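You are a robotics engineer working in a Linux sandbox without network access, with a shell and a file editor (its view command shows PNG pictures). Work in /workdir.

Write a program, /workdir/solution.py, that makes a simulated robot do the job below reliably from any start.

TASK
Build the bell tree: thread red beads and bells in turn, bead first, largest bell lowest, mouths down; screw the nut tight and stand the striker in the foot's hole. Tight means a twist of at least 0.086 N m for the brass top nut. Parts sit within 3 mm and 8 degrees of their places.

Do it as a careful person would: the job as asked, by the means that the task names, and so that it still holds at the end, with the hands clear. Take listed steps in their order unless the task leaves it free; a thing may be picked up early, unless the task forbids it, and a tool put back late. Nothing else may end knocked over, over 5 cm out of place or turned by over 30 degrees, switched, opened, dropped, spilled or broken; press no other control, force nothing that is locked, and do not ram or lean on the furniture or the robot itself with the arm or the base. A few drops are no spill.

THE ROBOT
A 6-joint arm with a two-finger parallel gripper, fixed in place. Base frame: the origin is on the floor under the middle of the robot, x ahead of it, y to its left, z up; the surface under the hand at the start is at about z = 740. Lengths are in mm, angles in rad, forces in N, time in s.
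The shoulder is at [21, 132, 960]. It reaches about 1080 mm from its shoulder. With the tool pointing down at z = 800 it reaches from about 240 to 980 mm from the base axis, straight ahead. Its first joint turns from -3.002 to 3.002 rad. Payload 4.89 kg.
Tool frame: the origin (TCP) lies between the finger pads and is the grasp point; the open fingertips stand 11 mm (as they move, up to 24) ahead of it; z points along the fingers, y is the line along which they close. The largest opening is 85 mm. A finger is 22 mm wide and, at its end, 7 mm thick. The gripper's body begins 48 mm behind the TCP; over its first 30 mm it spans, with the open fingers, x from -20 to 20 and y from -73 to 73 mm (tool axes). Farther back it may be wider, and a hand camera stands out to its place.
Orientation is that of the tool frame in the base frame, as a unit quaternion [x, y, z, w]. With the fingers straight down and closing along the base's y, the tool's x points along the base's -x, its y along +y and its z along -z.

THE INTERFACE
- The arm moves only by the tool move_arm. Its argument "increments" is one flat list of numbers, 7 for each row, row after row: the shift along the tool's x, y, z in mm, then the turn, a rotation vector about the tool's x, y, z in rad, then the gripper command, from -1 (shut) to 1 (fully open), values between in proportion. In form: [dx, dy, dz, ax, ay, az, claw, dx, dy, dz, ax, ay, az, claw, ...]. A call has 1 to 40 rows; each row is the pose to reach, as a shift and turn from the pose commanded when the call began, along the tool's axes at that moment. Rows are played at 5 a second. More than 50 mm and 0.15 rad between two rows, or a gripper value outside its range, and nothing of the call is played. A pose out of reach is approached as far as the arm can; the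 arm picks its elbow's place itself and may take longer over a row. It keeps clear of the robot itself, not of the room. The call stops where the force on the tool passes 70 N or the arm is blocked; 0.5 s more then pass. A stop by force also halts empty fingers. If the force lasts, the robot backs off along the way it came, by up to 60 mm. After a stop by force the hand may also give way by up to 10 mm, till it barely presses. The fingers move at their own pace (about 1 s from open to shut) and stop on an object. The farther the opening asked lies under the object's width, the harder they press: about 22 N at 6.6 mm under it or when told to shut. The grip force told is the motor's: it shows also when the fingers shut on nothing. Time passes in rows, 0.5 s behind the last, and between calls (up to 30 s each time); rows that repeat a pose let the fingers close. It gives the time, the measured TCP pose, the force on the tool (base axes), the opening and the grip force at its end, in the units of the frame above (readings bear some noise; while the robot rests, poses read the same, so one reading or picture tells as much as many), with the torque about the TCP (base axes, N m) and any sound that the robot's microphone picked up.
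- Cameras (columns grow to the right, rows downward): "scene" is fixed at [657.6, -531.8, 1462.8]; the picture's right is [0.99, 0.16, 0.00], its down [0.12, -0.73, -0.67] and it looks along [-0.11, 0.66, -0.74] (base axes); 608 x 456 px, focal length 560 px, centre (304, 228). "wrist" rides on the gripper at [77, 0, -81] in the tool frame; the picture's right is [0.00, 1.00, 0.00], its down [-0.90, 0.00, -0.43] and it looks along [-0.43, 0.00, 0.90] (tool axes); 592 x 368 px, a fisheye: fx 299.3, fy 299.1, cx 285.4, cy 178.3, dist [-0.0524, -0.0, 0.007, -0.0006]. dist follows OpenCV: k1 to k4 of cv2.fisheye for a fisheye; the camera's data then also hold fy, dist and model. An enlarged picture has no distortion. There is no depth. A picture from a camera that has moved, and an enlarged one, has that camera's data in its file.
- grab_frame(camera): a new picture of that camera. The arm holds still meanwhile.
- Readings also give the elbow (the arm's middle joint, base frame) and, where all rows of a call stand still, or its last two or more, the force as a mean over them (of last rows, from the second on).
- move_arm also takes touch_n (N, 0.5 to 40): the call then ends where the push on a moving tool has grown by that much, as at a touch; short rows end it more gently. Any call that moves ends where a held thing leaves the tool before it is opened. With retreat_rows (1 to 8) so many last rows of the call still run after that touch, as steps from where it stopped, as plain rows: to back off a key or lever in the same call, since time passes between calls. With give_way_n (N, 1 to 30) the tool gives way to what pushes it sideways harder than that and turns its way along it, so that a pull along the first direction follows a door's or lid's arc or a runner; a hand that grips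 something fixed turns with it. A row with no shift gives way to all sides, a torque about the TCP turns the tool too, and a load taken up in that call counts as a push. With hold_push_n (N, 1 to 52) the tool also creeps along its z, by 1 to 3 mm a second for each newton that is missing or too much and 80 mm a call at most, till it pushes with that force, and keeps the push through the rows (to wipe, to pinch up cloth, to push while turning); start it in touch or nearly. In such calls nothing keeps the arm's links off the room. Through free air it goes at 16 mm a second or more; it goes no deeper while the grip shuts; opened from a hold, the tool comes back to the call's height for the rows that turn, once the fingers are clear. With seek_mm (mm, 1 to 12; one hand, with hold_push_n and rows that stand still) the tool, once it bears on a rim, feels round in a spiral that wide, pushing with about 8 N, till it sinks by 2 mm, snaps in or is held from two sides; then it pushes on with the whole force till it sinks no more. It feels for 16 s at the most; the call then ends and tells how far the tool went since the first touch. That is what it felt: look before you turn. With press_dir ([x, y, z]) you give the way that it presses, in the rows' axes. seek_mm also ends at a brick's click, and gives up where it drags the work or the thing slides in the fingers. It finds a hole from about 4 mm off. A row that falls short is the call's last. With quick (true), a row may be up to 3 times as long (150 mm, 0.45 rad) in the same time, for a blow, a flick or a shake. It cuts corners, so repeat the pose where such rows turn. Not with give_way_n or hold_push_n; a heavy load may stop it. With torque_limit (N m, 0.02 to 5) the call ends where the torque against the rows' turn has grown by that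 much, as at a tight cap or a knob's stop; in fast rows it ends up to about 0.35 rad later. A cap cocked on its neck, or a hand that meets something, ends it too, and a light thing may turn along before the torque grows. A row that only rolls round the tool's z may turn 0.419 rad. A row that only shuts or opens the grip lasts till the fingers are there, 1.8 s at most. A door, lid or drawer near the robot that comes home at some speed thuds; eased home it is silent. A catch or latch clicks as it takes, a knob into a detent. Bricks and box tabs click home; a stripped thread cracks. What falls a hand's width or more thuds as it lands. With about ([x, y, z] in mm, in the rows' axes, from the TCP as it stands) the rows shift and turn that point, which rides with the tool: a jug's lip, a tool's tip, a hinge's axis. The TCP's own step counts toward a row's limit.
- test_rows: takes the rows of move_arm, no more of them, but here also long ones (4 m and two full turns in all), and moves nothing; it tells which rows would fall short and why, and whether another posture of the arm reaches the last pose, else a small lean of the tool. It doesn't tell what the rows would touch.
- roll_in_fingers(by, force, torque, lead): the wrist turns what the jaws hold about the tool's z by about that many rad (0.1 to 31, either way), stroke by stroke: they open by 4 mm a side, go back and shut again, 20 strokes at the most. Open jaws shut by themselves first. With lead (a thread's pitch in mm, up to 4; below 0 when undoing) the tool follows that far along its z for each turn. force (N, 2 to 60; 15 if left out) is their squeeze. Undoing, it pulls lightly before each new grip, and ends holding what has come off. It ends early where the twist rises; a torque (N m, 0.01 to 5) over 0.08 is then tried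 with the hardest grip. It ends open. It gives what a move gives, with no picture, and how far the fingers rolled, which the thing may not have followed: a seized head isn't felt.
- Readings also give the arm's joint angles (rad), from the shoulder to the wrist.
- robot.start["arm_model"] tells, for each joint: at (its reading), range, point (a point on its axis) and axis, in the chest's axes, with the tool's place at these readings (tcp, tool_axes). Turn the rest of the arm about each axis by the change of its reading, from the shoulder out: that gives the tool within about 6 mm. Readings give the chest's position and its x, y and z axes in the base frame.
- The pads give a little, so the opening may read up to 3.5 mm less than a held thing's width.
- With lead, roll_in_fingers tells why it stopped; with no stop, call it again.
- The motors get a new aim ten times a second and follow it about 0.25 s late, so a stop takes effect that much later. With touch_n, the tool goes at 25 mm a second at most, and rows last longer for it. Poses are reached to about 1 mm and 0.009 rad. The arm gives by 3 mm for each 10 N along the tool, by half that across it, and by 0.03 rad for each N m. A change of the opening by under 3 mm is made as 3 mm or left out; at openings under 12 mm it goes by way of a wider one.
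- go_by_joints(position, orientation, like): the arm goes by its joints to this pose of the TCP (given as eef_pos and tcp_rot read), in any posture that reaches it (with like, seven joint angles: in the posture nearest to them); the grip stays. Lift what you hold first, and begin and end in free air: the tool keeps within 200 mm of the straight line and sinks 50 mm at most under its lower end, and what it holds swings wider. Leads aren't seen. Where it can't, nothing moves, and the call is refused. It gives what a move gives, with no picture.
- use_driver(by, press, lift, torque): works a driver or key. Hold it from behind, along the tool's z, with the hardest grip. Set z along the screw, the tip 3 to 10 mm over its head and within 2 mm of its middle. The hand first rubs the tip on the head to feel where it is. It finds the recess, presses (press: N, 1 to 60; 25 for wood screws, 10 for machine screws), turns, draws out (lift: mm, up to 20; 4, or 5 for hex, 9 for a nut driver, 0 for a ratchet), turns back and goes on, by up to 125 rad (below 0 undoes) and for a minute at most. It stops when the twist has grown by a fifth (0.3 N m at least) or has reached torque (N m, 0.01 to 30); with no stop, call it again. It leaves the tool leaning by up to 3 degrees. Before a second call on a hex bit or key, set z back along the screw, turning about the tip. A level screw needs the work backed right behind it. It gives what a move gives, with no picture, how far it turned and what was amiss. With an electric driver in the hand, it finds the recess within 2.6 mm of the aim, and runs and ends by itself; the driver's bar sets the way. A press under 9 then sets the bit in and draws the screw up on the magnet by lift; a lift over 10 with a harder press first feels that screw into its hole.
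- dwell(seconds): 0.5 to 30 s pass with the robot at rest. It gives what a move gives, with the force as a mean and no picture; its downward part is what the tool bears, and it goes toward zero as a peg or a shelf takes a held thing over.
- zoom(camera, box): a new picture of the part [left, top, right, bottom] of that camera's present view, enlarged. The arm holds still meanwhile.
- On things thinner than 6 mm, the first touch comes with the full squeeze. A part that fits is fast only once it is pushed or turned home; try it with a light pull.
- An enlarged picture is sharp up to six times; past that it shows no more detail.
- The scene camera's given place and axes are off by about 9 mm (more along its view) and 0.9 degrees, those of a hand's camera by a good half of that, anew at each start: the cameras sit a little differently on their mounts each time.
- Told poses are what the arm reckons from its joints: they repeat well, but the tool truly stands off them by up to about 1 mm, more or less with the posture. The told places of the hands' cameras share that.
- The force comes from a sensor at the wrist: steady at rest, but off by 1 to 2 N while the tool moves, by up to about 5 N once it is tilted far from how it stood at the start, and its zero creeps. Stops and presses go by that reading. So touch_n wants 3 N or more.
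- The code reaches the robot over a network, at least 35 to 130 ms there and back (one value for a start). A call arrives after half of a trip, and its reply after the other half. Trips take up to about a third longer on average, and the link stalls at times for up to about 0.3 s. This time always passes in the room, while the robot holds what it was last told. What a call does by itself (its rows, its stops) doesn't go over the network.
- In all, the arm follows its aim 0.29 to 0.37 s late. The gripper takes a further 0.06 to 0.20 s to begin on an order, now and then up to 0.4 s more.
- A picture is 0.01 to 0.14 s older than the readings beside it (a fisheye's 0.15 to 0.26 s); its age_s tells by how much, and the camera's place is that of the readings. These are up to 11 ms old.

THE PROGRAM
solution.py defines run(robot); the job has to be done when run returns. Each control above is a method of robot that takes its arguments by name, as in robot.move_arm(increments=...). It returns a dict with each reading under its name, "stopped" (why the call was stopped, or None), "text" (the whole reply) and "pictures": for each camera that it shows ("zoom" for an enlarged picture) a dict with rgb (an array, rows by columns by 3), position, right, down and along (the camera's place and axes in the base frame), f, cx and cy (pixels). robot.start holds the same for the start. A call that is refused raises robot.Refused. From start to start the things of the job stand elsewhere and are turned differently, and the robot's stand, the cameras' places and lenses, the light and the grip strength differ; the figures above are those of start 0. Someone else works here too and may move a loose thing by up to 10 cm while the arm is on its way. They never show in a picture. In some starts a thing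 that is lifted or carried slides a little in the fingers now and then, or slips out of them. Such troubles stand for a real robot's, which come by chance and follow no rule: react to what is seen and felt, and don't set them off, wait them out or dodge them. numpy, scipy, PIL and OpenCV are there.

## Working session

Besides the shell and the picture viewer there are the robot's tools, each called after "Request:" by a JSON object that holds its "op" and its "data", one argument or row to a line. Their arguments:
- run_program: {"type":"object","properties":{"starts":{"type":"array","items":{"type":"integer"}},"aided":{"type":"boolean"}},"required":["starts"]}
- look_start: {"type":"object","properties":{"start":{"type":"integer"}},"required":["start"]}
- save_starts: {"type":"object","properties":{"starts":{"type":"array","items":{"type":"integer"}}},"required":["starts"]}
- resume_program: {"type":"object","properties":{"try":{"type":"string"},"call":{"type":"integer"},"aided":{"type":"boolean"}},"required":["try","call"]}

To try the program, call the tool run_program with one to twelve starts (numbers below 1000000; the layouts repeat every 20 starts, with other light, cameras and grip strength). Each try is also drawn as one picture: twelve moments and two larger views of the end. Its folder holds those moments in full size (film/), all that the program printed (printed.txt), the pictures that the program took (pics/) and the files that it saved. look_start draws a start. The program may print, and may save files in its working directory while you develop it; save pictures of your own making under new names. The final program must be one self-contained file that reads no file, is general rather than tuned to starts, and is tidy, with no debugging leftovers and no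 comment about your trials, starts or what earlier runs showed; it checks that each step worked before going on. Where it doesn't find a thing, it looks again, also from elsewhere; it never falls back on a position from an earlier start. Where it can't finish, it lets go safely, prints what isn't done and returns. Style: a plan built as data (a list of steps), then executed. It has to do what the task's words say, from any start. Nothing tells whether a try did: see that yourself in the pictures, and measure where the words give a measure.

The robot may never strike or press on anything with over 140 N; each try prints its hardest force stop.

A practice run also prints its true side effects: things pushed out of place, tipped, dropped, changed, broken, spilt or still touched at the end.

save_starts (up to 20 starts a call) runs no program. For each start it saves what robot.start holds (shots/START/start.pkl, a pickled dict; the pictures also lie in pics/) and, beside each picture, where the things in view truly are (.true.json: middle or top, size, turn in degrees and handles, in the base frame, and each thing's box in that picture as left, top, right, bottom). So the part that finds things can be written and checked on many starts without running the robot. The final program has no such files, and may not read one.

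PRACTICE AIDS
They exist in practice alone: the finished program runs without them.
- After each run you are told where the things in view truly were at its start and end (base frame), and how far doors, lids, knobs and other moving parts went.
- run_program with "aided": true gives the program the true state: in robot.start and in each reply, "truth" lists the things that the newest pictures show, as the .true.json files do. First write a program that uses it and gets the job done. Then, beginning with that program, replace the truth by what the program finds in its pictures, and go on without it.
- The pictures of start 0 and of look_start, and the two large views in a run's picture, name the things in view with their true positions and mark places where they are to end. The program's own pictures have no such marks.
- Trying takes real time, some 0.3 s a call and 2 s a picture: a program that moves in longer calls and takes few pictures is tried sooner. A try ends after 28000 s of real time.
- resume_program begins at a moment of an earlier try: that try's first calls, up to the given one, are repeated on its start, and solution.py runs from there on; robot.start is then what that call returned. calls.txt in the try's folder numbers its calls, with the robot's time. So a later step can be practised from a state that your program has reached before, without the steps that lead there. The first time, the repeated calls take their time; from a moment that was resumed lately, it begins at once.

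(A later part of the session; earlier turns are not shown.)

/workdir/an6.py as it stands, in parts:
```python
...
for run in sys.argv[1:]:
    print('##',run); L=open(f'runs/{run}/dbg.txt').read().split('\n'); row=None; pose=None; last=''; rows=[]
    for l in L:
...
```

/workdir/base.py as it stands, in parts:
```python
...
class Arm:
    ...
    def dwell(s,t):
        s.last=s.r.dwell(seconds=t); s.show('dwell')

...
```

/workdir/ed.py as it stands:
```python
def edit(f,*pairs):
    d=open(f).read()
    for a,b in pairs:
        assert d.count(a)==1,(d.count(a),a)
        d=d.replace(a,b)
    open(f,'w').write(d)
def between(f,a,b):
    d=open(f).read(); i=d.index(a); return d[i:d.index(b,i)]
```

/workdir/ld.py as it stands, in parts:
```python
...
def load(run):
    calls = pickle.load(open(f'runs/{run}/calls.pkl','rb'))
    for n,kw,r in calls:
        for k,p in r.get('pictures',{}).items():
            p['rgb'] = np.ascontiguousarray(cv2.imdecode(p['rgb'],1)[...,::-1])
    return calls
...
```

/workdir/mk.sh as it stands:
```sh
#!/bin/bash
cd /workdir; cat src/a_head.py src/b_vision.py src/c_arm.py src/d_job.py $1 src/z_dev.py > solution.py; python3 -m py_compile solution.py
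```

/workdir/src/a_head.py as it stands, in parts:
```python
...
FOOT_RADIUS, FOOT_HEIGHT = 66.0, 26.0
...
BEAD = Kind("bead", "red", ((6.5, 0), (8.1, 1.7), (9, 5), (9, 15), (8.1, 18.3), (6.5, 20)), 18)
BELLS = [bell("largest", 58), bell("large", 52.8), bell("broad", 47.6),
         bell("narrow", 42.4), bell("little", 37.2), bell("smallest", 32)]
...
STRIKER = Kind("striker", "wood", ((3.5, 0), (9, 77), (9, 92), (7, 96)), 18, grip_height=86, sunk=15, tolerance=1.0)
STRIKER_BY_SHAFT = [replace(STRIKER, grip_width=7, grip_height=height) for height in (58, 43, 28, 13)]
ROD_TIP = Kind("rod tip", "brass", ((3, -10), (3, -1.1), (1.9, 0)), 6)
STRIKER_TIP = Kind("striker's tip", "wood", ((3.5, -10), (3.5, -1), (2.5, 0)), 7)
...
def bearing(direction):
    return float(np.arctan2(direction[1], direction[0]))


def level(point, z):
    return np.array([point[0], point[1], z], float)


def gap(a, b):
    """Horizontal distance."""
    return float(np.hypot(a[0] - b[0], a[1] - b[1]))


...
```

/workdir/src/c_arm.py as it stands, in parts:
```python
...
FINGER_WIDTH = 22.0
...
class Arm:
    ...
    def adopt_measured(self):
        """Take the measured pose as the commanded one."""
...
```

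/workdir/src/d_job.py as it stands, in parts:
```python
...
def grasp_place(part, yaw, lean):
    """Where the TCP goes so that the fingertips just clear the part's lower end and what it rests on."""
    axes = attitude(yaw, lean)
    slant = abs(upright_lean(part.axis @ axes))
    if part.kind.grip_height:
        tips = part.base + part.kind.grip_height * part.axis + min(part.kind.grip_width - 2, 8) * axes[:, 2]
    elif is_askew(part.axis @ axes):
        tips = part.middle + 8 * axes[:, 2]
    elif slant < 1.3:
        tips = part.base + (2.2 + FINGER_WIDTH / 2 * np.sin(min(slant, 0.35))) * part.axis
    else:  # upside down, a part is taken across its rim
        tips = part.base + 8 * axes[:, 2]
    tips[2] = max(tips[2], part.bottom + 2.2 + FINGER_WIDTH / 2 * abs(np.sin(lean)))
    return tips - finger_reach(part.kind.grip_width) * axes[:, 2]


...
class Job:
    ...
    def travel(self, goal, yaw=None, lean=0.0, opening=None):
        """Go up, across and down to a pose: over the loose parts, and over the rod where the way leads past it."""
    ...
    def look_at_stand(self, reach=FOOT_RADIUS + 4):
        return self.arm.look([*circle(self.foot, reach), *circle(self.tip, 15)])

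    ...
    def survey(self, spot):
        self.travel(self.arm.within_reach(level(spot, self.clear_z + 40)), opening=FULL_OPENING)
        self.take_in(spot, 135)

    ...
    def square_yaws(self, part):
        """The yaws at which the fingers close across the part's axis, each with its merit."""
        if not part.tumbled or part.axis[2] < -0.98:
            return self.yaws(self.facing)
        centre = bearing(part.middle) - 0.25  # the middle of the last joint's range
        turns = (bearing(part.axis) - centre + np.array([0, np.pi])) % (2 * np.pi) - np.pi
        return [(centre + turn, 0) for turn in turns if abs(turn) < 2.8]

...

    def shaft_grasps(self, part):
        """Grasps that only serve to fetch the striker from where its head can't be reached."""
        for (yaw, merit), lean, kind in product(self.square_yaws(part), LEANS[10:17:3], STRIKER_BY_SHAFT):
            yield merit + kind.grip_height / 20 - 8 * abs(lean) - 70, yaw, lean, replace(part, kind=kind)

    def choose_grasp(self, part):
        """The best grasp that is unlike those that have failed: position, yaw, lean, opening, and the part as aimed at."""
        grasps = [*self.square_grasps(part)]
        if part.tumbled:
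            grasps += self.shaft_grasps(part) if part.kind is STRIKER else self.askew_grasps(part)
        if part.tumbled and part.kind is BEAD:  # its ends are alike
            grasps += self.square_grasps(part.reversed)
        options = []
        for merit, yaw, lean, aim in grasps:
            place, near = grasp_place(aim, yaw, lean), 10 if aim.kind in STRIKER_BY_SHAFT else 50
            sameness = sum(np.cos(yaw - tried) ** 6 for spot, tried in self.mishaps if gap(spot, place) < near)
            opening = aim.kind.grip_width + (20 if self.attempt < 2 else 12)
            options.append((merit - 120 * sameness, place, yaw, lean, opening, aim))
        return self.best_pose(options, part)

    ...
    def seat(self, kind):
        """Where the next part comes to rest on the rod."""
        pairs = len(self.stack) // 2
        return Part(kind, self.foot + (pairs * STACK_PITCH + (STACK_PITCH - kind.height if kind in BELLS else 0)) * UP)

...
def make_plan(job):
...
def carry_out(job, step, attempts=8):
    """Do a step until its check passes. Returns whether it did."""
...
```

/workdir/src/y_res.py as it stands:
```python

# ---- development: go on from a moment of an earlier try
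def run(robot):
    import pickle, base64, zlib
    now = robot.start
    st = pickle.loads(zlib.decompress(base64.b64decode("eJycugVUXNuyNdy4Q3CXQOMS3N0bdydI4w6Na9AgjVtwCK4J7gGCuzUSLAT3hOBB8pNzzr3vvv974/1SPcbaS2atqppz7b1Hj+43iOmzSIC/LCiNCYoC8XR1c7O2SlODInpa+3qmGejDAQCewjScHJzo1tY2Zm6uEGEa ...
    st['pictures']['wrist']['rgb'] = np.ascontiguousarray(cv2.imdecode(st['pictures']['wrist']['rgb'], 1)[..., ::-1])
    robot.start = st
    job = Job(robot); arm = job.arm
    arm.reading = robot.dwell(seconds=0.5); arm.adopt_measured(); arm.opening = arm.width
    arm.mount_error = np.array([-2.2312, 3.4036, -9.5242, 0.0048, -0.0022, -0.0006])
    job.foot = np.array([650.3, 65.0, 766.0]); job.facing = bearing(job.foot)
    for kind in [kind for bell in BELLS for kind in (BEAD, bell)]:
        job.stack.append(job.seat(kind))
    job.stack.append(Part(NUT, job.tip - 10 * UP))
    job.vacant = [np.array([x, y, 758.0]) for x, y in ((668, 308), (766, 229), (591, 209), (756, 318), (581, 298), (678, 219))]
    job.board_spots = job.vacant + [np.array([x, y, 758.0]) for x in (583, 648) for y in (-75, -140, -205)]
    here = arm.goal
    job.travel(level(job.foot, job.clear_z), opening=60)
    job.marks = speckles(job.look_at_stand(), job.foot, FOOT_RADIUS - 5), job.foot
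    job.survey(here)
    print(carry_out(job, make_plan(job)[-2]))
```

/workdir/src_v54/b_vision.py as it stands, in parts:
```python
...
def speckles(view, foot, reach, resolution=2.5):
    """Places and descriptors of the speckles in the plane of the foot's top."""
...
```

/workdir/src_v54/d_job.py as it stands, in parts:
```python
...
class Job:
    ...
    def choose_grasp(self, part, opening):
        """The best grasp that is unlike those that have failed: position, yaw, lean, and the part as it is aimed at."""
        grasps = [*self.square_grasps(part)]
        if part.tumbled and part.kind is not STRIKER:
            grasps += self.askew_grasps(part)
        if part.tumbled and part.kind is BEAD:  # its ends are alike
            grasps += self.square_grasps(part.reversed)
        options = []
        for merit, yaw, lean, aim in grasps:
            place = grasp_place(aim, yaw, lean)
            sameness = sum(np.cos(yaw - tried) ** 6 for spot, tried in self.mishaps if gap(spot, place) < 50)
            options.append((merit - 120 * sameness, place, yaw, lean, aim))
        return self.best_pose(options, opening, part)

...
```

Request:
{"op": "run_program", "data": {
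  "starts": [91,92,93,94,95,96],
  "aided": true
}}

```text
start 91: the program ran to its end; ended at 431 s after 325 calls; force stops 0; side effects: none; picture: runs/035_start91/film.png
truly, at the start (base frame, mm): bell tree stand middle [574.0, 14.0, 838.0], turned -79.0 degrees; red spacer bead middle [595.0, -138.0, 768.0], turned -90.0 degrees; largest chime bell middle [624.0, 253.0, 768.0], turned -87.0 degrees; red spacer bead middle [595.0, -203.0, 768.0], turned -90.0 degrees; large chime bell middle [717.0, 169.0, 768.0], turned -87.0 degrees; red spacer bead middle [596.0, -268.0, 768.0], turned -90.0 degrees; broad chime bell middle [541.0, 159.0, 768.0], turned -87.0 degrees; red spacer bead middle [530.0, -139.0, 768.0], turned -90.0 degrees; narrow chime bell middle [712.0, 258.0, 768.0], turned -87.0 degrees; red spacer bead middle [530.0, -204.0, 768.0], turned -90.0 degrees; little chime bell middle [536.0, 249.0, 768.0], turned -87.0 degrees; red spacer bead middle [531.0, -269.0, 768.0], turned -90.0 degrees; smallest chime bell middle [629.0, 164.0, 768.0], turned -87.0 degrees; wooden striker middle [664.0, -248.0, 791.0], turned -90.0 degrees; brass top nut middle [663.0, -158.0, 767.0], turned -90.0 degrees; bead board middle [595.0, -203.0, 752.0], turned -90.0 degrees
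truly, at the end (base frame, mm): bell tree stand middle [574.0, 14.0, 838.0], turned -79.0 degrees; red spacer bead middle [595.0, -138.0, 768.0], turned -90.0 degrees; largest chime bell middle [574.0, 14.0, 776.0], turned -85.0 degrees; red spacer bead middle [595.0, -203.0, 768.0], turned -90.0 degrees; large chime bell middle [574.0, 14.0, 790.0], turned -85.0 degrees; red spacer bead middle [596.0, -268.0, 768.0], turned -90.0 degrees; broad chime bell middle [541.0, 159.0, 768.0], turned -87.0 degrees; red spacer bead middle [530.0, -139.0, 768.0], turned -90.0 degrees; narrow chime bell middle [712.0, 258.0, 768.0], turned -87.0 degrees; red spacer bead middle [530.0, -204.0, 768.0], turned -90.0 degrees; little chime bell middle [536.0, 249.0, 768.0], turned -87.0 degrees; red spacer bead middle [531.0, -269.0, 768.0], turned -90.0 degrees; smallest chime bell middle [629.0, 164.0, 768.0], turned -87.0 degrees; wooden striker middle [628.0, -36.0, 747.0], turned 160.0 degrees; brass top nut middle [663.0, -158.0, 767.0], turned -90.0 degrees; bead board middle [595.0, -203.0, 752.0], turned -90.0 degrees
While trying to fetch: the fingers met something.
done

start 92: the program ran to its end; ended at 546 s after 361 calls; force stops 0; side effects: none; picture: runs/035_start92/film.png
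truly, at the start (base frame, mm): bell tree stand middle [745.0, -43.0, 838.0], turned -85.0 degrees; red spacer bead middle [699.0, -173.0, 768.0], turned -92.0 degrees; largest chime bell middle [718.0, 205.0, 768.0], turned -82.0 degrees; red spacer bead middle [697.0, -238.0, 768.0], turned -92.0 degrees; large chime bell middle [818.0, 129.0, 768.0], turned -82.0 degrees; red spacer bead middle [694.0, -303.0, 768.0], turned -92.0 degrees; broad chime bell middle [644.0, 103.0, 768.0], turned -82.0 degrees; red spacer bead middle [634.0, -170.0, 768.0], turned -92.0 degrees; narrow chime bell middle [805.0, 218.0, 768.0], turned -82.0 degrees; red spacer bead middle [632.0, -235.0, 768.0], turned -92.0 degrees; little chime bell middle [631.0, 192.0, 768.0], turned -82.0 degrees; red spacer bead middle [629.0, -300.0, 768.0], turned -92.0 degrees; smallest chime bell middle [731.0, 116.0, 768.0], turned -82.0 degrees; wooden striker middle [763.0, -286.0, 791.0], turned -92.0 degrees; brass top nut middle [767.0, -196.0, 767.0], turned -92.0 degrees; bell board middle [725.0, 161.0, 749.0], turned -82.0 degrees
truly, at the end (base frame, mm): bell tree stand middle [745.0, -43.0, 838.0], turned -85.0 degrees; red spacer bead middle [699.0, -173.0, 768.0], turned -92.0 degrees; largest chime bell middle [745.0, -44.0, 776.0], turned -85.0 degrees; red spacer bead middle [696.0, -238.0, 768.0], turned -92.0 degrees; large chime bell middle [745.0, -43.0, 790.0], turned -89.0 degrees; red spacer bead middle [694.0, -303.0, 768.0], turned -92.0 degrees; broad chime bell middle [644.0, 103.0, 768.0], turned -82.0 degrees; red spacer bead middle [634.0, -170.0, 768.0], turned -92.0 degrees; narrow chime bell middle [805.0, 218.0, 768.0], turned -82.0 degrees; red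 spacer bead middle [632.0, -235.0, 768.0], turned -92.0 degrees; little chime bell middle [631.0, 192.0, 768.0], turned -82.0 degrees; red spacer bead middle [629.0, -300.0, 768.0], turned -92.0 degrees; smallest chime bell middle [731.0, 116.0, 768.0], turned -82.0 degrees; wooden striker middle [722.0, -232.0, 765.0], turned -18.0 degrees; brass top nut middle [767.0, -196.0, 767.0], turned -92.0 degrees; bead board middle [697.0, -238.0, 752.0], turned -92.0 degrees
done

start 93: the program ran to its end; ended at 631 s after 428 calls; force stops 0; side effects: none; picture: runs/035_start93/film.png
truly, at the start (base frame, mm): bell tree stand middle [650.0, 65.0, 838.0], turned -91.0 degrees; red spacer bead middle [648.0, -75.0, 768.0], turned -90.0 degrees; largest chime bell middle [668.0, 308.0, 768.0], turned -84.0 degrees; red spacer bead middle [648.0, -140.0, 768.0], turned -90.0 degrees; large chime bell middle [766.0, 229.0, 768.0], turned -84.0 degrees; red spacer bead middle [648.0, -205.0, 768.0], turned -90.0 degrees; broad chime bell middle [591.0, 209.0, 768.0], turned -84.0 degrees; red spacer bead middle [583.0, -75.0, 768.0], turned -90.0 degrees; narrow chime bell middle [756.0, 318.0, 768.0], turned -84.0 degrees; red spacer bead middle [583.0, -140.0, 768.0], turned -90.0 degrees; little chime bell middle [581.0, 298.0, 768.0], turned -84.0 degrees; red spacer bead middle [583.0, -205.0, 768.0], turned -90.0 degrees; smallest chime bell middle [678.0, 219.0, 768.0], turned -84.0 degrees; wooden striker middle [716.0, -185.0, 791.0], turned -90.0 degrees; brass top nut middle [716.0, -95.0, 767.0], turned -90.0 degrees; bell board middle [673.0, 263.0, 749.0], turned -84.0 degrees
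truly, at the end (base frame, mm): bell tree stand middle [650.0, 65.0, 838.0], turned -91.0 degrees; red spacer bead middle [648.0, -75.0, 768.0], turned -90.0 degrees; largest chime bell middle [650.0, 65.0, 776.0], turned -91.0 degrees; red spacer bead middle [648.0, -140.0, 768.0], turned -90.0 degrees; large chime bell middle [651.0, 65.0, 790.0], turned -83.0 degrees; red spacer bead middle [648.0, -205.0, 768.0], turned -90.0 degrees; broad chime bell middle [591.0, 209.0, 768.0], turned -84.0 degrees; red spacer bead middle [583.0, -75.0, 768.0], turned -90.0 degrees; narrow chime bell middle [756.0, 318.0, 768.0], turned -84.0 degrees; red spacer bead middle [583.0, -140.0, 768.0], turned -90.0 degrees; little chime bell middle [581.0, 298.0, 768.0], turned -84.0 degrees; red spacer bead middle [583.0, -205.0, 768.0], turned -90.0 degrees; smallest chime bell middle [678.0, 219.0, 768.0], turned -84.0 degrees; wooden striker middle [647.0, -6.0, 747.0], turned 75.0 degrees; brass top nut middle [716.0, -95.0, 767.0], turned -90.0 degrees; bead board middle [648.0, -140.0, 752.0], turned -90.0 degrees
While trying to fetch: the fingers didn't close on the striker.
While trying to fetch: the fingers met something.
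While trying to fetch: the fingers met something.
While trying to fetch: the fingers met something.
While trying to fetch: the fingers met something.
While trying to fetch: the fingers met something.
While trying to fetch: the fingers met something.
While trying to fetch: the fingers met something.
FAILED 3

start 94: the program ran to its end; ended at 527 s after 358 calls; force stops 0; side effects: none; picture: runs/035_start94/film.png
truly, at the start (base frame, mm): bell tree stand middle [691.0, 97.0, 838.0], turned -87.0 degrees; red spacer bead middle [695.0, -38.0, 768.0], turned -92.0 degrees; largest chime bell middle [719.0, 345.0, 768.0], turned -92.0 degrees; red spacer bead middle [692.0, -103.0, 768.0], turned -92.0 degrees; large chime bell middle [804.0, 251.0, 768.0], turned -92.0 degrees; red spacer bead middle [690.0, -168.0, 768.0], turned -92.0 degrees; broad chime bell middle [628.0, 258.0, 768.0], turned -92.0 degrees; red spacer bead middle [630.0, -35.0, 768.0], turned -92.0 degrees; narrow chime bell middle [807.0, 341.0, 768.0], turned -92.0 degrees; red spacer bead middle [627.0, -100.0, 768.0], turned -92.0 degrees; little chime bell middle [631.0, 348.0, 768.0], turned -92.0 degrees; red spacer bead middle [625.0, -165.0, 768.0], turned -92.0 degrees; smallest chime bell middle [716.0, 255.0, 768.0], turned -92.0 degrees; wooden striker middle [759.0, -150.0, 791.0], turned -92.0 degrees; brass top nut middle [762.0, -60.0, 767.0], turned -92.0 degrees; bead board middle [692.0, -103.0, 752.0], turned -92.0 degrees
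truly, at the end (base frame, mm): bell tree stand middle [691.0, 97.0, 838.0], turned -87.0 degrees; red spacer bead middle [695.0, -38.0, 768.0], turned -92.0 degrees; largest chime bell middle [690.0, 97.0, 776.0], turned -92.0 degrees; red spacer bead middle [692.0, -103.0, 768.0], turned -92.0 degrees; large chime bell middle [690.0, 97.0, 790.0], turned -91.0 degrees; red spacer bead middle [690.0, -168.0, 768.0], turned -92.0 degrees; broad chime bell middle [628.0, 258.0, 768.0], turned -92.0 degrees; red spacer bead middle [630.0, -35.0, 768.0], turned -92.0 degrees; narrow chime bell middle [807.0, 341.0, 768.0], turned -92.0 degrees; red spacer bead middle [627.0, -100.0, 768.0], turned -92.0 degrees; little chime bell middle [631.0, 348.0, 768.0], turned -92.0 degrees; red spacer bead middle [625.0, -165.0, 768.0], turned -92.0 degrees; smallest chime bell middle [716.0, 255.0, 768.0], turned -92.0 degrees; wooden striker middle [708.0, 28.0, 747.0], turned -85.0 degrees; brass top nut middle [762.0, -60.0, 767.0], turned -92.0 degrees; bead board middle [692.0, -103.0, 752.0], turned -92.0 degrees
While trying to fetch: the fingers met something.
While trying to fetch: the fingers met something.
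While trying to fetch: the fingers met something.
While trying to fetch: the fingers met something.
While trying to fetch: the fingers met something.
While trying to fetch: the fingers met something.
FAILED 3

start 95: the program ran to its end; ended at 611 s after 405 calls; force stops 0; side effects: none; picture: runs/035_start95/film.png
truly, at the start (base frame, mm): bell tree stand middle [760.0, 11.0, 838.0], turned -83.0 degrees; red spacer bead middle [740.0, -144.0, 768.0], turned -90.0 degrees; largest chime bell middle [758.0, 250.0, 768.0], turned -90.0 degrees; red spacer bead middle [740.0, -209.0, 768.0], turned -90.0 degrees; large chime bell middle [846.0, 160.0, 768.0], turned -90.0 degrees; red spacer bead middle [740.0, -274.0, 768.0], turned -90.0 degrees; broad chime bell middle [670.0, 160.0, 768.0], turned -90.0 degrees; red spacer bead middle [675.0, -144.0, 768.0], turned -90.0 degrees; narrow chime bell middle [846.0, 250.0, 768.0], turned -90.0 degrees; red spacer bead middle [675.0, -209.0, 768.0], turned -90.0 degrees; little chime bell middle [670.0, 250.0, 768.0], turned -90.0 degrees; red spacer bead middle [675.0, -274.0, 768.0], turned -90.0 degrees; smallest chime bell middle [758.0, 160.0, 768.0], turned -90.0 degrees; wooden striker middle [808.0, -254.0, 791.0], turned -90.0 degrees; brass top nut middle [808.0, -164.0, 767.0], turned -90.0 degrees
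truly, at the end (base frame, mm): bell tree stand middle [820.0, 28.0, 838.0], turned -82.0 degrees; red spacer bead middle [740.0, -144.0, 768.0], turned -90.0 degrees; largest chime bell middle [820.0, 28.0, 776.0], turned -92.0 degrees; red spacer bead middle [740.0, -209.0, 768.0], turned -90.0 degrees; large chime bell middle [819.0, 28.0, 790.0], turned -93.0 degrees; red spacer bead middle [740.0, -274.0, 768.0], turned -90.0 degrees; broad chime bell middle [670.0, 160.0, 768.0], turned -90.0 degrees; red spacer bead middle [675.0, -144.0, 768.0], turned -91.0 degrees; narrow chime bell middle [846.0, 250.0, 768.0], turned -90.0 degrees; red spacer bead middle [675.0, -209.0, 768.0], turned -90.0 degrees; little chime bell middle [670.0, 250.0, 768.0], turned -90.0 degrees; red spacer bead middle [675.0, -274.0, 768.0], turned -90.0 degrees; smallest chime bell middle [758.0, 160.0, 768.0], turned -90.0 degrees; wooden striker middle [863.0, -65.0, 747.0], turned -164.0 degrees; brass top nut middle [808.0, -164.0, 767.0], turned -90.0 degrees; bead board middle [740.0, -209.0, 752.0], turned -90.0 degrees
While trying to find and measure the stand: the rod's tip isn't seen.
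While trying to fetch: the fingers met something.
done

start 96: the program ran to its end; ended at 508 s after 336 calls; force stops 0; side effects: none; picture: runs/035_start96/film.png
truly, at the start (base frame, mm): bell tree stand middle [688.0, 14.0, 838.0], turned -94.0 degrees; red spacer bead middle [687.0, -122.0, 768.0], turned -87.0 degrees; largest chime bell middle [697.0, 248.0, 768.0], turned -93.0 degrees; red spacer bead middle [690.0, -187.0, 768.0], turned -87.0 degrees; large chime bell middle [780.0, 153.0, 768.0], turned -93.0 degrees; red spacer bead middle [694.0, -252.0, 768.0], turned -87.0 degrees; broad chime bell middle [604.0, 163.0, 768.0], turned -93.0 degrees; red spacer bead middle [622.0, -126.0, 768.0], turned -87.0 degrees; narrow chime bell middle [785.0, 243.0, 768.0], turned -93.0 degrees; red spacer bead middle [625.0, -191.0, 768.0], turned -87.0 degrees; little chime bell middle [610.0, 253.0, 768.0], turned -93.0 degrees; red spacer bead middle [629.0, -256.0, 768.0], turned -87.0 degrees; smallest chime bell middle [692.0, 158.0, 768.0], turned -93.0 degrees; wooden striker middle [760.0, -229.0, 791.0], turned -87.0 degrees; brass top nut middle [756.0, -139.0, 767.0], turned -87.0 degrees; bead board middle [690.0, -187.0, 752.0], turned -87.0 degrees
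truly, at the end (base frame, mm): bell tree stand middle [688.0, 14.0, 838.0], turned -94.0 degrees; red spacer bead middle [687.0, -122.0, 768.0], turned -87.0 degrees; largest chime bell middle [688.0, 14.0, 776.0], turned -98.0 degrees; red spacer bead middle [690.0, -187.0, 768.0], turned -87.0 degrees; large chime bell middle [689.0, 14.0, 790.0], turned -98.0 degrees; red spacer bead middle [694.0, -252.0, 768.0], turned -87.0 degrees; broad chime bell middle [604.0, 163.0, 768.0], turned -93.0 degrees; red spacer bead middle [622.0, -126.0, 768.0], turned -87.0 degrees; narrow chime bell middle [785.0, 243.0, 768.0], turned -93.0 degrees; red spacer bead middle [625.0, -191.0, 768.0], turned -87.0 degrees; little chime bell middle [610.0, 253.0, 768.0], turned -93.0 degrees; red spacer bead middle [629.0, -256.0, 768.0], turned -87.0 degrees; smallest chime bell middle [692.0, 158.0, 768.0], turned -93.0 degrees; wooden striker middle [667.0, -61.0, 747.0], turned -91.0 degrees; brass top nut middle [756.0, -139.0, 767.0], turned -87.0 degrees; bead board middle [690.0, -187.0, 752.0], turned -87.0 degrees
While trying to fetch: the fingers met something.
done
```

```bash
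cd /workdir && for s in 93 94; do echo "#### $s"; awk '/===== striker 3/{p=1} p' runs/035_start$s/dbg.txt | grep -E "examined|pose|TROUBLE|!!|width" | sed 's/np.float64//g; s/stopped in row.*//' | cut -c1-170; done; python3 - <<'EOF'
import cv2, numpy as np
ims=[cv2.imread(f'/workdir/runs/035_start{s}/film.png')[600:,640:] for s in (93,94)]
cv2.imwrite('/workdir/m.png', np.hstack(ims))
EOF
```

```text
#### 93
examined striker 4 (array([645.09,  -6.39, 746.41]), array([ 0.98, -0.2 ,  0.03]), (738.3129314184707), 0.40477472230569195)
examined striker 4 (array([645.16,  -6.13, 746.49]), array([ 0.98, -0.19,  0.03]), (738.3420855174617), 0.4596454330711874)
  pose ((-0.3035433865670605), (-0.9), (-6.0), (-17.73329418679966))
      #329 move_ 473.5 [694.9, -15.8, 786.8] F [2.0, 0.6, 1.0] Mz -0.01 w 38.0 0.5 {'touch_n': 5} !! 
TROUBLE the fingers met something
examined striker 4 (array([645.23,  -6.22, 745.89]), array([ 0.98, -0.2 ,  0.04]), (737.9188325460738), 0.39597644955750927)
  pose ((-0.30729604261400223), (-0.30000000000000004), (-6.0), (-99.5))
      #350 move_ 507.2 [661.6, -9.6, 791.5] F [0.9, 0.5, 1.5] Mz 0.01 w 26.8 0.1 {'touch_n': 5} !! 
TROUBLE the fingers met something
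examined striker 4 (array([645.21,  -6.26, 746.66]), array([ 0.98, -0.2 ,  0.02]), (738.237278956401), 0.4425941549318258)
  pose ((-0.3053472811536617), (0.30000000000000004), (-6.0), (-101.75))
      #369 move_ 536.9 [605.5, 2.0, 791.7] F [0.9, -0.4, 1.4] Mz 0.06 w 19.2 0.1 {'touch_n': 5} !! 
TROUBLE the fingers met something
examined striker 4 (array([645.15,  -6.13, 746.16]), array([ 0.98, -0.2 ,  0.03]), (737.9879005015046), 0.402311320753152)
  pose ((-0.3070022588031669), (-0.30000000000000004), (-6.0), (-219.4992198297432))
      #388 move_ 568.4 [660.4, -10.2, 791.9] F [0.9, 0.5, 1.4] Mz -0.02 w 19.2 0.3 {'touch_n': 5} !! 
TROUBLE the fingers met something
examined striker 4 (array([645.16,  -6.07, 745.86]), array([ 0.98, -0.19,  0.04]), (738.1643775667295), 0.4218903556395722)
  pose ((-0.2985532405831418), (0.30000000000000004), (-6.0), (-221.73985292625864))
      #407 move_ 598.7 [605.5, 2.5, 791.9] F [1.6, -0.4, 1.1] Mz 0.04 w 18.8 0.0 {'touch_n': 5} !! 
TROUBLE the fingers met something
examined striker 4 (array([645.41,  -6.22, 746.13]), array([ 0.98, -0.2 ,  0.03]), (738.0361285948818), 0.38412329813054213)
  pose ((-0.30639838256817997), (-0.30000000000000004), (-6.0), (-339.4950675274369))
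      #426 move_ 628.6 [660.3, -9.2, 792.2] F [1.3, 0.7, 1.5] Mz 0.0 w 19.2 0.0 {'touch_n': 5} !! 
TROUBLE the fingers met something
#### 94
examined striker 4 (array([709.31,  27.74, 745.74]), array([0.97, 0.25, 0.05]), (738.0533828520037), 0.2915931171233319)
examined striker 4 (array([709.24,  27.64, 746.08]), array([0.97, 0.25, 0.05]), (738.4073230834786), 0.34010881022569733)
  pose ((0.1268816161652671), (-0.6), (-6.0), (-20.75918229333668))
      #256 move_ 342.5 [754.6, 39.1, 790.8] F [-1.2, 1.2, 1.1] Mz 0.08 w 38.4 0.5 {'touch_n': 5} !! 
TROUBLE the fingers met something
examined striker 4 (array([709.25,  27.57, 746.6 ]), array([0.97, 0.25, 0.04]), (738.9020904272385), 0.34360472831019045)
  pose ((-3.0154735255236487), (-0.30000000000000004), (-6.0), (-101.0))
      #277 move_ 378.4 [684.8, 21.5, 791.5] F [-0.1, -0.4, 1.1] Mz 0.01 w 26.9 0.1 {'touch_n': 5} !! 
TROUBLE the fingers met something
examined striker 4 (array([709.34,  27.62, 746.63]), array([0.97, 0.25, 0.05]), (739.0237262884599), 0.3809158442710003)
  pose ((-3.0134613086506494), (-0.30000000000000004), (-6.0), (-101.75))
      #296 move_ 416.9 [669.9, 17.2, 788.2] F [-0.6, -0.8, 0.5] Mz 0.01 w 18.7 0.1 {'touch_n': 5} !! 
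TROUBLE the fingers met something
examined striker 4 (array([709.23,  27.38, 747.19]), array([0.97, 0.25, 0.04]), (739.3895719682733), 0.39938008292618243)
  pose ((0.12723890043879954), (-0.6), (-6.0), (-140.93066489477184))
      #316 move_ 451.4 [755.3, 39.3, 789.3] F [-0.2, 0.9, 0.3] Mz 0.06 w 30.3 0.0 {'touch_n': 5} !! 
TROUBLE the fingers met something
examined striker 4 (array([709.17,  27.72, 746.52]), array([0.97, 0.25, 0.04]), (738.8141819963761), 0.3445666933851805)
  pose ((-3.0155591804361643), (-0.30000000000000004), (-6.0), (-220.99551847328883))
      #337 move_ 487.1 [684.4, 21.1, 792.3] F [-0.3, -0.3, 0.9] Mz 0.02 w 19.7 0.5 {'touch_n': 5} !! 
TROUBLE the fingers met something
examined striker 4 (array([709.27,  27.75, 746.21]), array([0.97, 0.25, 0.05]), (738.5405481700591), 0.3279150914661008)
  pose ((-3.013558912060202), (-0.30000000000000004), (-6.0), (-221.7491880575052))
      #356 move_ 524.5 [670.1, 17.6, 788.7] F [-1.1, -1.0, 0.7] Mz 0.01 w 19.7 0.1 {'touch_n': 5} !! 
TROUBLE the fingers met something
```

View /workdir/m.png

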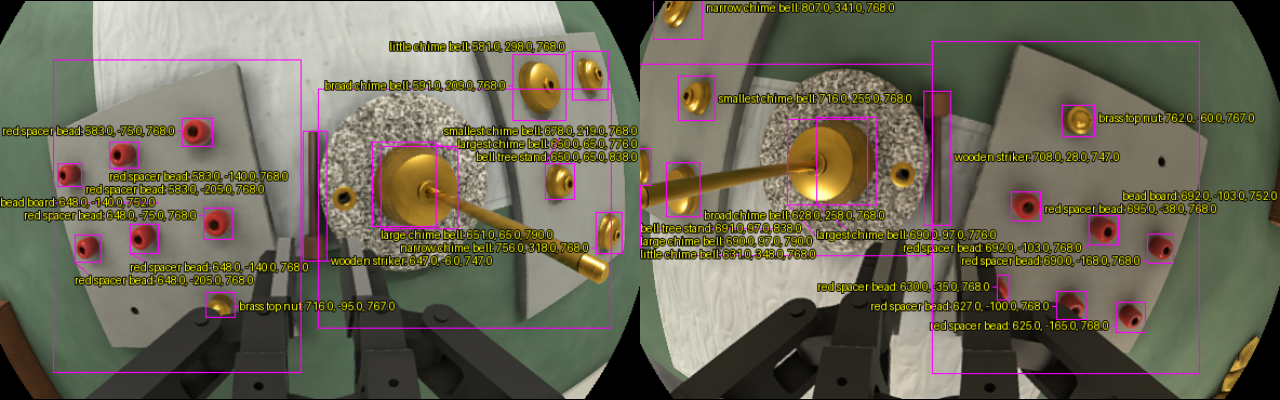

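```bash
cd /workdir && grep -B14 "didn't close" runs/035_start93/dbg.txt | grep -v -E "dwell|zoom" | sed 's/np.float64//g; s/stopped in row.*//' | cut -c1-170; for s in 91 92 93 94 95 96; do echo "## $s"; grep -E "^=====|  width|TROUBLE|setting" runs/035_start$s/dbg.txt | cut -c1-40 | tr '\n' '|'; echo; done; for s in 93 94; do grep -n -A4 "INJECT" runs/035_start$s/dbg.txt | tail -5 | cut -c1-120; done
```

```text
      #167 move_ 204.9 [609.1, -133.7, 984.1] F [0.7, 0.6, 0.6] Mz 0.0 w 84.8 0.1  
examined striker 4 (array([603.  ,   2.58, 761.34]), array([-0.34,  0.85,  0.4 ]), (738.715162180714), 0.3874806583081998)
  pose ((1.8474418414778881), (-0.7), (-5.570056852116188), (-14.083182293860958))
      #170 move_ 212.1 [586.0, 44.7, 984.9] F [0.3, 0.4, 0.1] Mz 0.03 w 38.4 0.1  
      #171 move_ 213.0 [585.4, 44.6, 946.6] F [1.0, 0.4, 0.6] Mz 0.01 w 38.4 0.1  
      #172 move_ 215.0 [586.1, 43.9, 946.4] F [1.4, -2.3, 0.8] Mz 0.01 w 38.4 0.0  
      #173 move_ 220.1 [586.2, 43.9, 839.6] F [1.3, -2.4, 0.8] Mz 0.03 w 38.4 0.0 {'touch_n': 10} 
      #174 move_ 222.9 [586.3, 44.0, 790.1] F [2.1, -3.9, 2.6] Mz -0.02 w 38.4 0.0 {'touch_n': 5} 
      #175 move_ 224.8 [585.9, 44.6, 790.9] F [1.7, -1.0, 3.8] Mz 0.0 w 0.0 23.3  
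    TRUE new wooden striker [598.   4. 747.] tilt 86
  width 0.0
      #176 move_ 226.7 [586.2, 43.8, 790.1] F [1.3, -1.8, 1.0] Mz 0.03 w 38.0 0.2  
TROUBLE the fingers didn't close on the striker
## 91
  width 56.8|  width 51.2|===== striker 0|  width 18.0|===== striker 1|  width 17.2|===== striker 2|  width 18.0|===== striker 3|TROUBLE the fingers met something|  width 6.8|setting upright 1.52 [-1.    0.   -0.05]|  width 17.7|
## 92
  width 56.8|  width 51.2|===== striker 0|  width 18.0|===== striker 1|  width 17.6|setting upright -1.23 [ 0.94 -0.   -0.34|  width 17.6|===== striker 2|  width 18.0|setting upright -1.37 [ 0.98 -0.   -0.2 |  width 17.6|===== striker 3|  width 17.2|setting upright -1.45 [ 0.99  0.   -0.12|  width 17.6|
## 93
  width 56.4|  width 51.2|===== striker 0|  width 18.0|===== striker 1|  width 0.0|TROUBLE the fingers didn't close on the |TROUBLE the fingers met something|  width 6.8|setting upright -1.47 [ 0.99 -0.   -0.1 |  width 17.6|===== striker 2|  width 17.6|===== striker 3|TROUBLE the fingers met something|TROUBLE the fingers met something|TROUBLE the fingers met something|TROUBLE the fingers met something|TROUBLE the fingers met something|TROUBLE the fingers met something|
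## 94
  width 56.1|  width 50.7|===== striker 0|  width 17.7|===== striker 1|  width 17.7|===== striker 2|  width 7.1|setting upright 1.4 [-0.99 -0.   -0.17]|  width 17.3|===== striker 3|TROUBLE the fingers met something|TROUBLE the fingers met something|TROUBLE the fingers met something|TROUBLE the fingers met something|TROUBLE the fingers met something|TROUBLE the fingers met something|
## 95
TROUBLE the rod's tip isn't seen|  width 56.2|  width 51.1|===== striker 0|  width 18.1|===== striker 1|  width 18.1|setting upright -0.86 [ 0.76  0.   -0.66|  width 17.8|===== striker 2|  width 17.8|setting upright 1.38 [-0.98  0.   -0.19]|  width 17.0|===== striker 3|TROUBLE the fingers met something|  width 6.7|setting upright -1.54 [ 1.   -0.   -0.03|  width 17.0|
## 96
  width 56.2|  width 51.3|===== striker 0|  width 17.9|===== striker 1|  width 17.5|===== striker 2|  width 17.5|setting upright -1.15 [ 0.91  0.   -0.41|  width 17.1|===== striker 3|TROUBLE the fingers met something|  width 6.8|setting upright -1.41 [ 0.99 -0.   -0.16|  width 17.5|
440:INJECT
441-      #298 move_ 432.5 [606.7, 0.0, 1024.6] F [0.6, 0.2, 0.1] Mz 0.0 w 84.8 0.0  
442-      #299 dwell 433.6 [606.6, 0.1, 1024.5] F [1.0, 0.0, 0.2] Mz 0.0 w 84.8 0.0 {'seconds': 0.5} 
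443-      #300 zoom
444-survey [606.49  -0.34 757.58] [('bead', [581.0, -76.0, 758.0], 0.14), ('bead', [646.0, -76.0, 758.0], 0.15), ('strik
353:INJECT
354-      #225 move_ 301.8 [678.8, -3.2, 1024.4] F [-0.3, 0.2, 0.2] Mz -0.02 w 85.3 0.0  
355-      #226 dwell 302.8 [679.1, -3.1, 1024.4] F [-0.7, 0.6, 0.1] Mz -0.01 w 85.3 0.1 {'seconds': 0.5} 
356-      #227 zoom
357-survey [678.97  -3.18 757.38] [('bead', [628.0, -102.0, 757.0], 0.16), ('bead', [630.0, -37.0, 757.0], 0.23), ('bead
```

```bash
cd /workdir && cat > e23.py <<'EOF'
from ed import *
edit('src/a_head.py',
('''STRIKER_BY_SHAFT = [replace(STRIKER, grip_width=7, grip_height=height) for height in (58, 43, 28, 13)]
''', '''STRIKER_HOLDS = [replace(STRIKER, grip_width=width, grip_height=height)  # by the top of its head, or by its shaft
                 for width, height in ((18, 98), (7, 57), (7, 43), (7, 29), (7, 15), (7, 1))]
'''))
edit('src/d_job.py',
('''    tips[2] = max(tips[2], part.bottom + 2.2 + FINGER_WIDTH / 2 * abs(np.sin(lean)))
''', '''    margin = 2.2 if part.kind.grip_width > 10 else 0.0  # for a thin shaft, the tips go right down
    tips[2] = max(tips[2], part.bottom + margin + FINGER_WIDTH / 2 * abs(np.sin(lean)))
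'''),
(between('src/d_job.py', '    def shaft_grasps', '    def choose_grasp'),
'''    def spare_grasps(self, part):
        """Grasps that only serve to fetch the striker out of a tight spot."""
        for (yaw, merit), lean, kind in product(self.square_yaws(part), (-0.3, 0.0, 0.3), STRIKER_HOLDS):
            yield merit + kind.grip_height / 20 - 30 * abs(lean) - 45, yaw, lean, replace(part, kind=kind)

'''),
('self.shaft_grasps(part)', 'self.spare_grasps(part)'),
('''            place, near = grasp_place(aim, yaw, lean), 10 if aim.kind in STRIKER_BY_SHAFT else 50
''', '''            place = grasp_place(aim, yaw, lean)
            near, play = (8, 8) if aim.kind in STRIKER_HOLDS else (50, 20 if self.attempt < 2 else 12)
'''),
('''            opening = aim.kind.grip_width + (20 if self.attempt < 2 else 12)
            options.append((merit - 120 * sameness, place, yaw, lean, opening, aim))
''', '''            options.append((merit - 120 * sameness, place, yaw, lean, aim.kind.grip_width + play, aim))
'''))
EOF
python3 e23.py && cat > mkres.py <<'EOF'
import pickle, base64, numpy as np, sys, zlib, re
out='''

# ---- development: go on from a moment of an earlier try
_RES = []
'''
for run in sys.argv[1:]:
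    c=pickle.load(open(f'runs/{run}/calls.pkl','rb'))
    st={k:v for k,v in c[0][2].items() if k!='truth'}; st['pictures']={'wrist':st['pictures']['wrist']}
    blob=base64.b64encode(zlib.compress(pickle.dumps(st))).decode()
    line=[l for l in open(f'runs/{run}/dbg.txt') if l.startswith('calib')][-1]
    me=line[line.index('['):line.index(']')+1]; foot=[float(x) for x in line[line.rindex('[')+1:line.rindex(']')].split()]
    bells=[list(t['centre'][:2]) for t in c[0][2]['truth'] if 'large' in t['name']]
    spots=[list(t['centre'][:2]) for t in c[0][2]['truth'] if 'chime' in t['name'] or 'spacer' in t['name']]
    out+=f'_RES.append(({foot}, {me}, {np.array(bells).tolist()}, {np.array(spots).tolist()}, "{blob}"))\n'
out+='''def run(robot):
    import pickle, base64, zlib
    now = robot.dwell(seconds=0.5)
    foot, me, bells, spots, blob = min(_RES, key=lambda r: gap(r[0], now['eef_pos']) if len(_RES) == 1 else abs(pickle.loads(zlib.decompress(base64.b64decode(r[4])))['eef_pos'][0] - _KEY(now)))
    st = pickle.loads(zlib.decompress(base64.b64decode(blob)))
    st['pictures']['wrist']['rgb'] = np.ascontiguousarray(cv2.imdecode(st['pictures']['wrist']['rgb'], 1)[..., ::-1])
    robot.start = st
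    job = Job(robot); arm = job.arm
    arm.reading = now; arm.adopt_measured(); arm.opening = arm.width
    arm.mount_error = np.array(me)
    job.foot = np.array(foot); job.facing = bearing(job.foot); job.table_z = foot[2] - FOOT_HEIGHT
    for kind in [kind for bell in BELLS for kind in (BEAD, bell)]:
        job.stack.append(job.seat(kind))
    job.vacant = [level(p, job.table_z + 18) for p in bells]
    job.board_spots = [level(p, job.table_z + 18) for p in spots]
    here = arm.goal
    job.travel(level(job.foot, job.clear_z), opening=60)
    job.marks = speckles(job.look_at_stand(), job.foot, FOOT_RADIUS - 5), job.foot
    job.survey(here)
    print(carry_out(job, make_plan(job)[-2]))
'''
open('src/y_res.py','w').write(out)
EOF
python3 mkres.py 035_start93 && ./mk.sh src/y_res.py
```

```text
(no output)
```

Request:
{"op": "resume_program", "data": {
  "try": "035_start93",
  "call": 299,
  "aided": true
}}

```text
start 93: the program ran to its end; ended at 737 s after 225 calls; force stops 0; side effects: none; picture: runs/036_start93/film.png
truly, at the start (base frame, mm): bell tree stand middle [650.0, 65.0, 838.0], turned -91.0 degrees; red spacer bead middle [648.0, -75.0, 768.0], turned -90.0 degrees; largest chime bell middle [668.0, 308.0, 768.0], turned -84.0 degrees; red spacer bead middle [648.0, -140.0, 768.0], turned -90.0 degrees; large chime bell middle [766.0, 229.0, 768.0], turned -84.0 degrees; red spacer bead middle [648.0, -205.0, 768.0], turned -90.0 degrees; broad chime bell middle [591.0, 209.0, 768.0], turned -84.0 degrees; red spacer bead middle [583.0, -75.0, 768.0], turned -90.0 degrees; narrow chime bell middle [756.0, 318.0, 768.0], turned -84.0 degrees; red spacer bead middle [583.0, -140.0, 768.0], turned -90.0 degrees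; little chime bell middle [581.0, 298.0, 768.0], turned -84.0 degrees; red spacer bead middle [583.0, -205.0, 768.0], turned -90.0 degrees; smallest chime bell middle [678.0, 219.0, 768.0], turned -84.0 degrees; wooden striker middle [716.0, -185.0, 791.0], turned -90.0 degrees; brass top nut middle [716.0, -95.0, 767.0], turned -90.0 degrees; bell board middle [673.0, 263.0, 749.0], turned -84.0 degrees
truly, at the end (base frame, mm): bell tree stand middle [650.0, 65.0, 838.0], turned -91.0 degrees; red spacer bead middle [648.0, -75.0, 768.0], turned -90.0 degrees; largest chime bell middle [650.0, 65.0, 776.0], turned -91.0 degrees; red spacer bead middle [648.0, -140.0, 768.0], turned -90.0 degrees; large chime bell middle [651.0, 65.0, 790.0], turned -83.0 degrees; red spacer bead middle [648.0, -205.0, 768.0], turned -90.0 degrees; broad chime bell middle [591.0, 209.0, 768.0], turned -84.0 degrees; red spacer bead middle [583.0, -75.0, 768.0], turned -90.0 degrees; narrow chime bell middle [756.0, 318.0, 768.0], turned -84.0 degrees; red spacer bead middle [583.0, -140.0, 768.0], turned -90.0 degrees; little chime bell middle [581.0, 298.0, 768.0], turned -84.0 degrees; red spacer bead middle [583.0, -205.0, 768.0], turned -90.0 degrees; smallest chime bell middle [678.0, 219.0, 768.0], turned -84.0 degrees; wooden striker middle [647.0, -6.0, 747.0], turned 75.0 degrees; brass top nut middle [716.0, -95.0, 767.0], turned -90.0 degrees; bead board middle [648.0, -140.0, 752.0], turned -90.0 degrees
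While trying to stand the striker in the foot's hole: the fingers met something.
While trying to stand the striker in the foot's hole: the fingers met something.
While trying to stand the striker in the foot's hole: the fingers met something.
While trying to stand the striker in the foot's hole: the fingers met something.
While trying to stand the striker in the foot's hole: the fingers met something.
While trying to stand the striker in the foot's hole: the fingers met something.
While trying to stand the striker in the foot's hole: the fingers met something.
While trying to stand the striker in the foot's hole: the fingers met something.
False
```

```bash
cd /workdir && grep -E "examined|pose|TROUBLE|!!|width|set down|fed|striker " runs/036_start93/dbg.txt | grep -v "TRUE held" | sed 's/np.float64//g; s/stopped in row.*//' | cut -c1-170; python3 mkres.py 035_start94 && ./mk.sh src/y_res.py
```

```text
examined striker 4 (array([645.41,  -6.16, 745.98]), array([ 0.98, -0.19,  0.04]), (738.0531026050716), 0.4441112966983098)
examined striker 4 (array([645.08,  -5.67, 746.13]), array([ 0.98, -0.19,  0.04]), (738.328471119666), 0.4471776669329318)
  pose ((-0.2951993681787046), (-0.9), (-6.0), (-17.637515591038863))
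      #39 move_ 485.0 [695.4, -15.5, 787.1] F [3.6, 0.3, 0.6] Mz 0.04 w 38.0 0.2 {'touch_n': 5} !! 
TROUBLE the fingers met something
striker None
examined striker 4 (array([645.17,  -6.12, 746.68]), array([ 0.98, -0.2 ,  0.03]), (738.5256545658217), 0.4186985116052732)
  pose ((-0.2976944996966122), -0.3, (-6.0), (-81.15))
      #67 move_ 522.3 [659.8, -9.4, 792.1] F [0.8, 1.0, 1.3] Mz 0.03 w 15.2 0.0 {'touch_n': 5} !! 
TROUBLE the fingers met something
striker None
examined striker 4 (array([644.97,  -6.41, 746.66]), array([ 0.98, -0.2 ,  0.03]), (738.5168918210803), 0.4044395900033193)
  pose ((-0.29694955791927324), 0.3, (-6.0), (-83.25))
      #93 move_ 556.4 [607.0, 0.9, 791.2] F [1.2, -0.5, 0.8] Mz 0.06 w 15.2 0.1 {'touch_n': 5} !! 
TROUBLE the fingers met something
striker None
examined striker 4 (array([645.32,  -5.99, 745.82]), array([ 0.98, -0.2 ,  0.03]), (737.8172044050725), 0.44155065878590244)
  pose ((-0.2992617268443728), 0.3, (-6.0), (-83.95))
      #119 move_ 590.8 [594.2, 4.4, 787.8] F [1.0, -0.5, 0.9] Mz 0.04 w 14.8 0.1 {'touch_n': 5} !! 
TROUBLE the fingers met something
striker None
examined striker 4 (array([645.08,  -6.18, 746.44]), array([ 0.98, -0.2 ,  0.02]), (738.1154771694081), 0.41785362434085244)
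  pose ((-0.30028581448851843), 0.0, (3.118917853542577), (-156.96619204976363))
      #145 move_ 626.5 [694.7, -15.9, 775.4] F [1.9, 0.3, 0.6] Mz 0.03 w 26.0 0.0 {'touch_n': 5} !! 
TROUBLE the fingers met something
striker None
examined striker 4 (array([645.17,  -6.05, 746.43]), array([ 0.98, -0.19,  0.04]), (738.4997522261419), 0.43753381437833017)
  pose ((-0.2919649404485203), -0.3, (-6.0), (-201.1357576137795))
      #171 move_ 662.5 [659.6, -9.2, 792.2] F [1.1, 1.2, 1.8] Mz 0.04 w 14.4 0.0 {'touch_n': 5} !! 
TROUBLE the fingers met something
striker None
examined striker 4 (array([645.23,  -6.17, 746.86]), array([ 0.98, -0.19,  0.03]), (738.5900594919347), 0.4649491787340505)
  pose ((-0.28778578568665836), 0.3, (-6.0), (-203.24506548243465))
      #197 move_ 699.0 [607.4, 1.2, 791.3] F [0.8, -0.7, 1.6] Mz 0.08 w 14.8 0.1 {'touch_n': 5} !! 
TROUBLE the fingers met something
striker None
examined striker 4 (array([645.16,  -6.31, 746.44]), array([ 0.98, -0.2 ,  0.03]), (738.2795908071533), 0.4273209549787002)
  pose ((-0.2972185771984971), 0.3, (-6.0), (-203.94991997526336))
      #223 move_ 734.5 [593.9, 4.4, 787.6] F [1.0, -0.5, 0.7] Mz 0.06 w 15.2 0.0 {'touch_n': 5} !! 
TROUBLE the fingers met something
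```

Request:
{"op": "resume_program", "data": {
  "try": "035_start94",
  "call": 226,
  "aided": true
}}

```text
start 94: the program ran to its end; ended at 359 s after 48 calls; force stops 0; side effects: none; picture: runs/037_start94/film.png
truly, at the start (base frame, mm): bell tree stand middle [691.0, 97.0, 838.0], turned -87.0 degrees; red spacer bead middle [695.0, -38.0, 768.0], turned -92.0 degrees; largest chime bell middle [719.0, 345.0, 768.0], turned -92.0 degrees; red spacer bead middle [692.0, -103.0, 768.0], turned -92.0 degrees; large chime bell middle [804.0, 251.0, 768.0], turned -92.0 degrees; red spacer bead middle [690.0, -168.0, 768.0], turned -92.0 degrees; broad chime bell middle [628.0, 258.0, 768.0], turned -92.0 degrees; red spacer bead middle [630.0, -35.0, 768.0], turned -92.0 degrees; narrow chime bell middle [807.0, 341.0, 768.0], turned -92.0 degrees; red spacer bead middle [627.0, -100.0, 768.0], turned -92.0 degrees; little chime bell middle [631.0, 348.0, 768.0], turned -92.0 degrees; red spacer bead middle [625.0, -165.0, 768.0], turned -92.0 degrees; smallest chime bell middle [716.0, 255.0, 768.0], turned -92.0 degrees; wooden striker middle [759.0, -150.0, 791.0], turned -92.0 degrees; brass top nut middle [762.0, -60.0, 767.0], turned -92.0 degrees; bead board middle [692.0, -103.0, 752.0], turned -92.0 degrees
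truly, at the end (base frame, mm): bell tree stand middle [691.0, 97.0, 838.0], turned -87.0 degrees; red spacer bead middle [695.0, -38.0, 768.0], turned -92.0 degrees; largest chime bell middle [690.0, 97.0, 776.0], turned -92.0 degrees; red spacer bead middle [692.0, -103.0, 768.0], turned -92.0 degrees; large chime bell middle [690.0, 97.0, 790.0], turned -91.0 degrees; red spacer bead middle [690.0, -168.0, 768.0], turned -92.0 degrees; broad chime bell middle [628.0, 258.0, 768.0], turned -92.0 degrees; red spacer bead middle [630.0, -35.0, 768.0], turned -92.0 degrees; narrow chime bell middle [807.0, 341.0, 768.0], turned -92.0 degrees; red spacer bead middle [627.0, -100.0, 768.0], turned -92.0 degrees; little chime bell middle [631.0, 348.0, 768.0], turned -92.0 degrees; red spacer bead middle [625.0, -165.0, 768.0], turned -92.0 degrees; smallest chime bell middle [716.0, 255.0, 768.0], turned -92.0 degrees; wooden striker middle [708.0, 28.0, 747.0], turned -85.0 degrees; brass top nut middle [762.0, -60.0, 767.0], turned -92.0 degrees; bead board middle [692.0, -103.0, 752.0], turned -92.0 degrees
While trying to stand the striker in the foot's hole: the fingers met something.
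True
```

```bash
cd /workdir && grep -E "examined|pose|TROUBLE|!!|width|set down|fed|striker " runs/037_start94/dbg.txt | grep -v "TRUE held" | sed 's/np.float64//g; s/stopped in row.*//' | cut -c1-170
```

```text
examined striker 4 (array([709.2 ,  27.63, 746.79]), array([0.97, 0.25, 0.04]), (739.007645319486), 0.33947316334746147)
examined striker 4 (array([709.27,  27.58, 746.22]), array([0.97, 0.25, 0.05]), (738.609097287093), 0.35706944381295436)
  pose ((0.11318910320965733), (-0.6), (-6.0), (-20.67823430212296))
      #39 move_ 350.4 [754.5, 39.0, 790.8] F [-0.6, 1.4, 1.1] Mz 0.09 w 37.7 0.3 {'touch_n': 5} !! 
TROUBLE the fingers met something
striker (array([-2.82,  4.36,  0.  ]), 0.2823762427404445)
```

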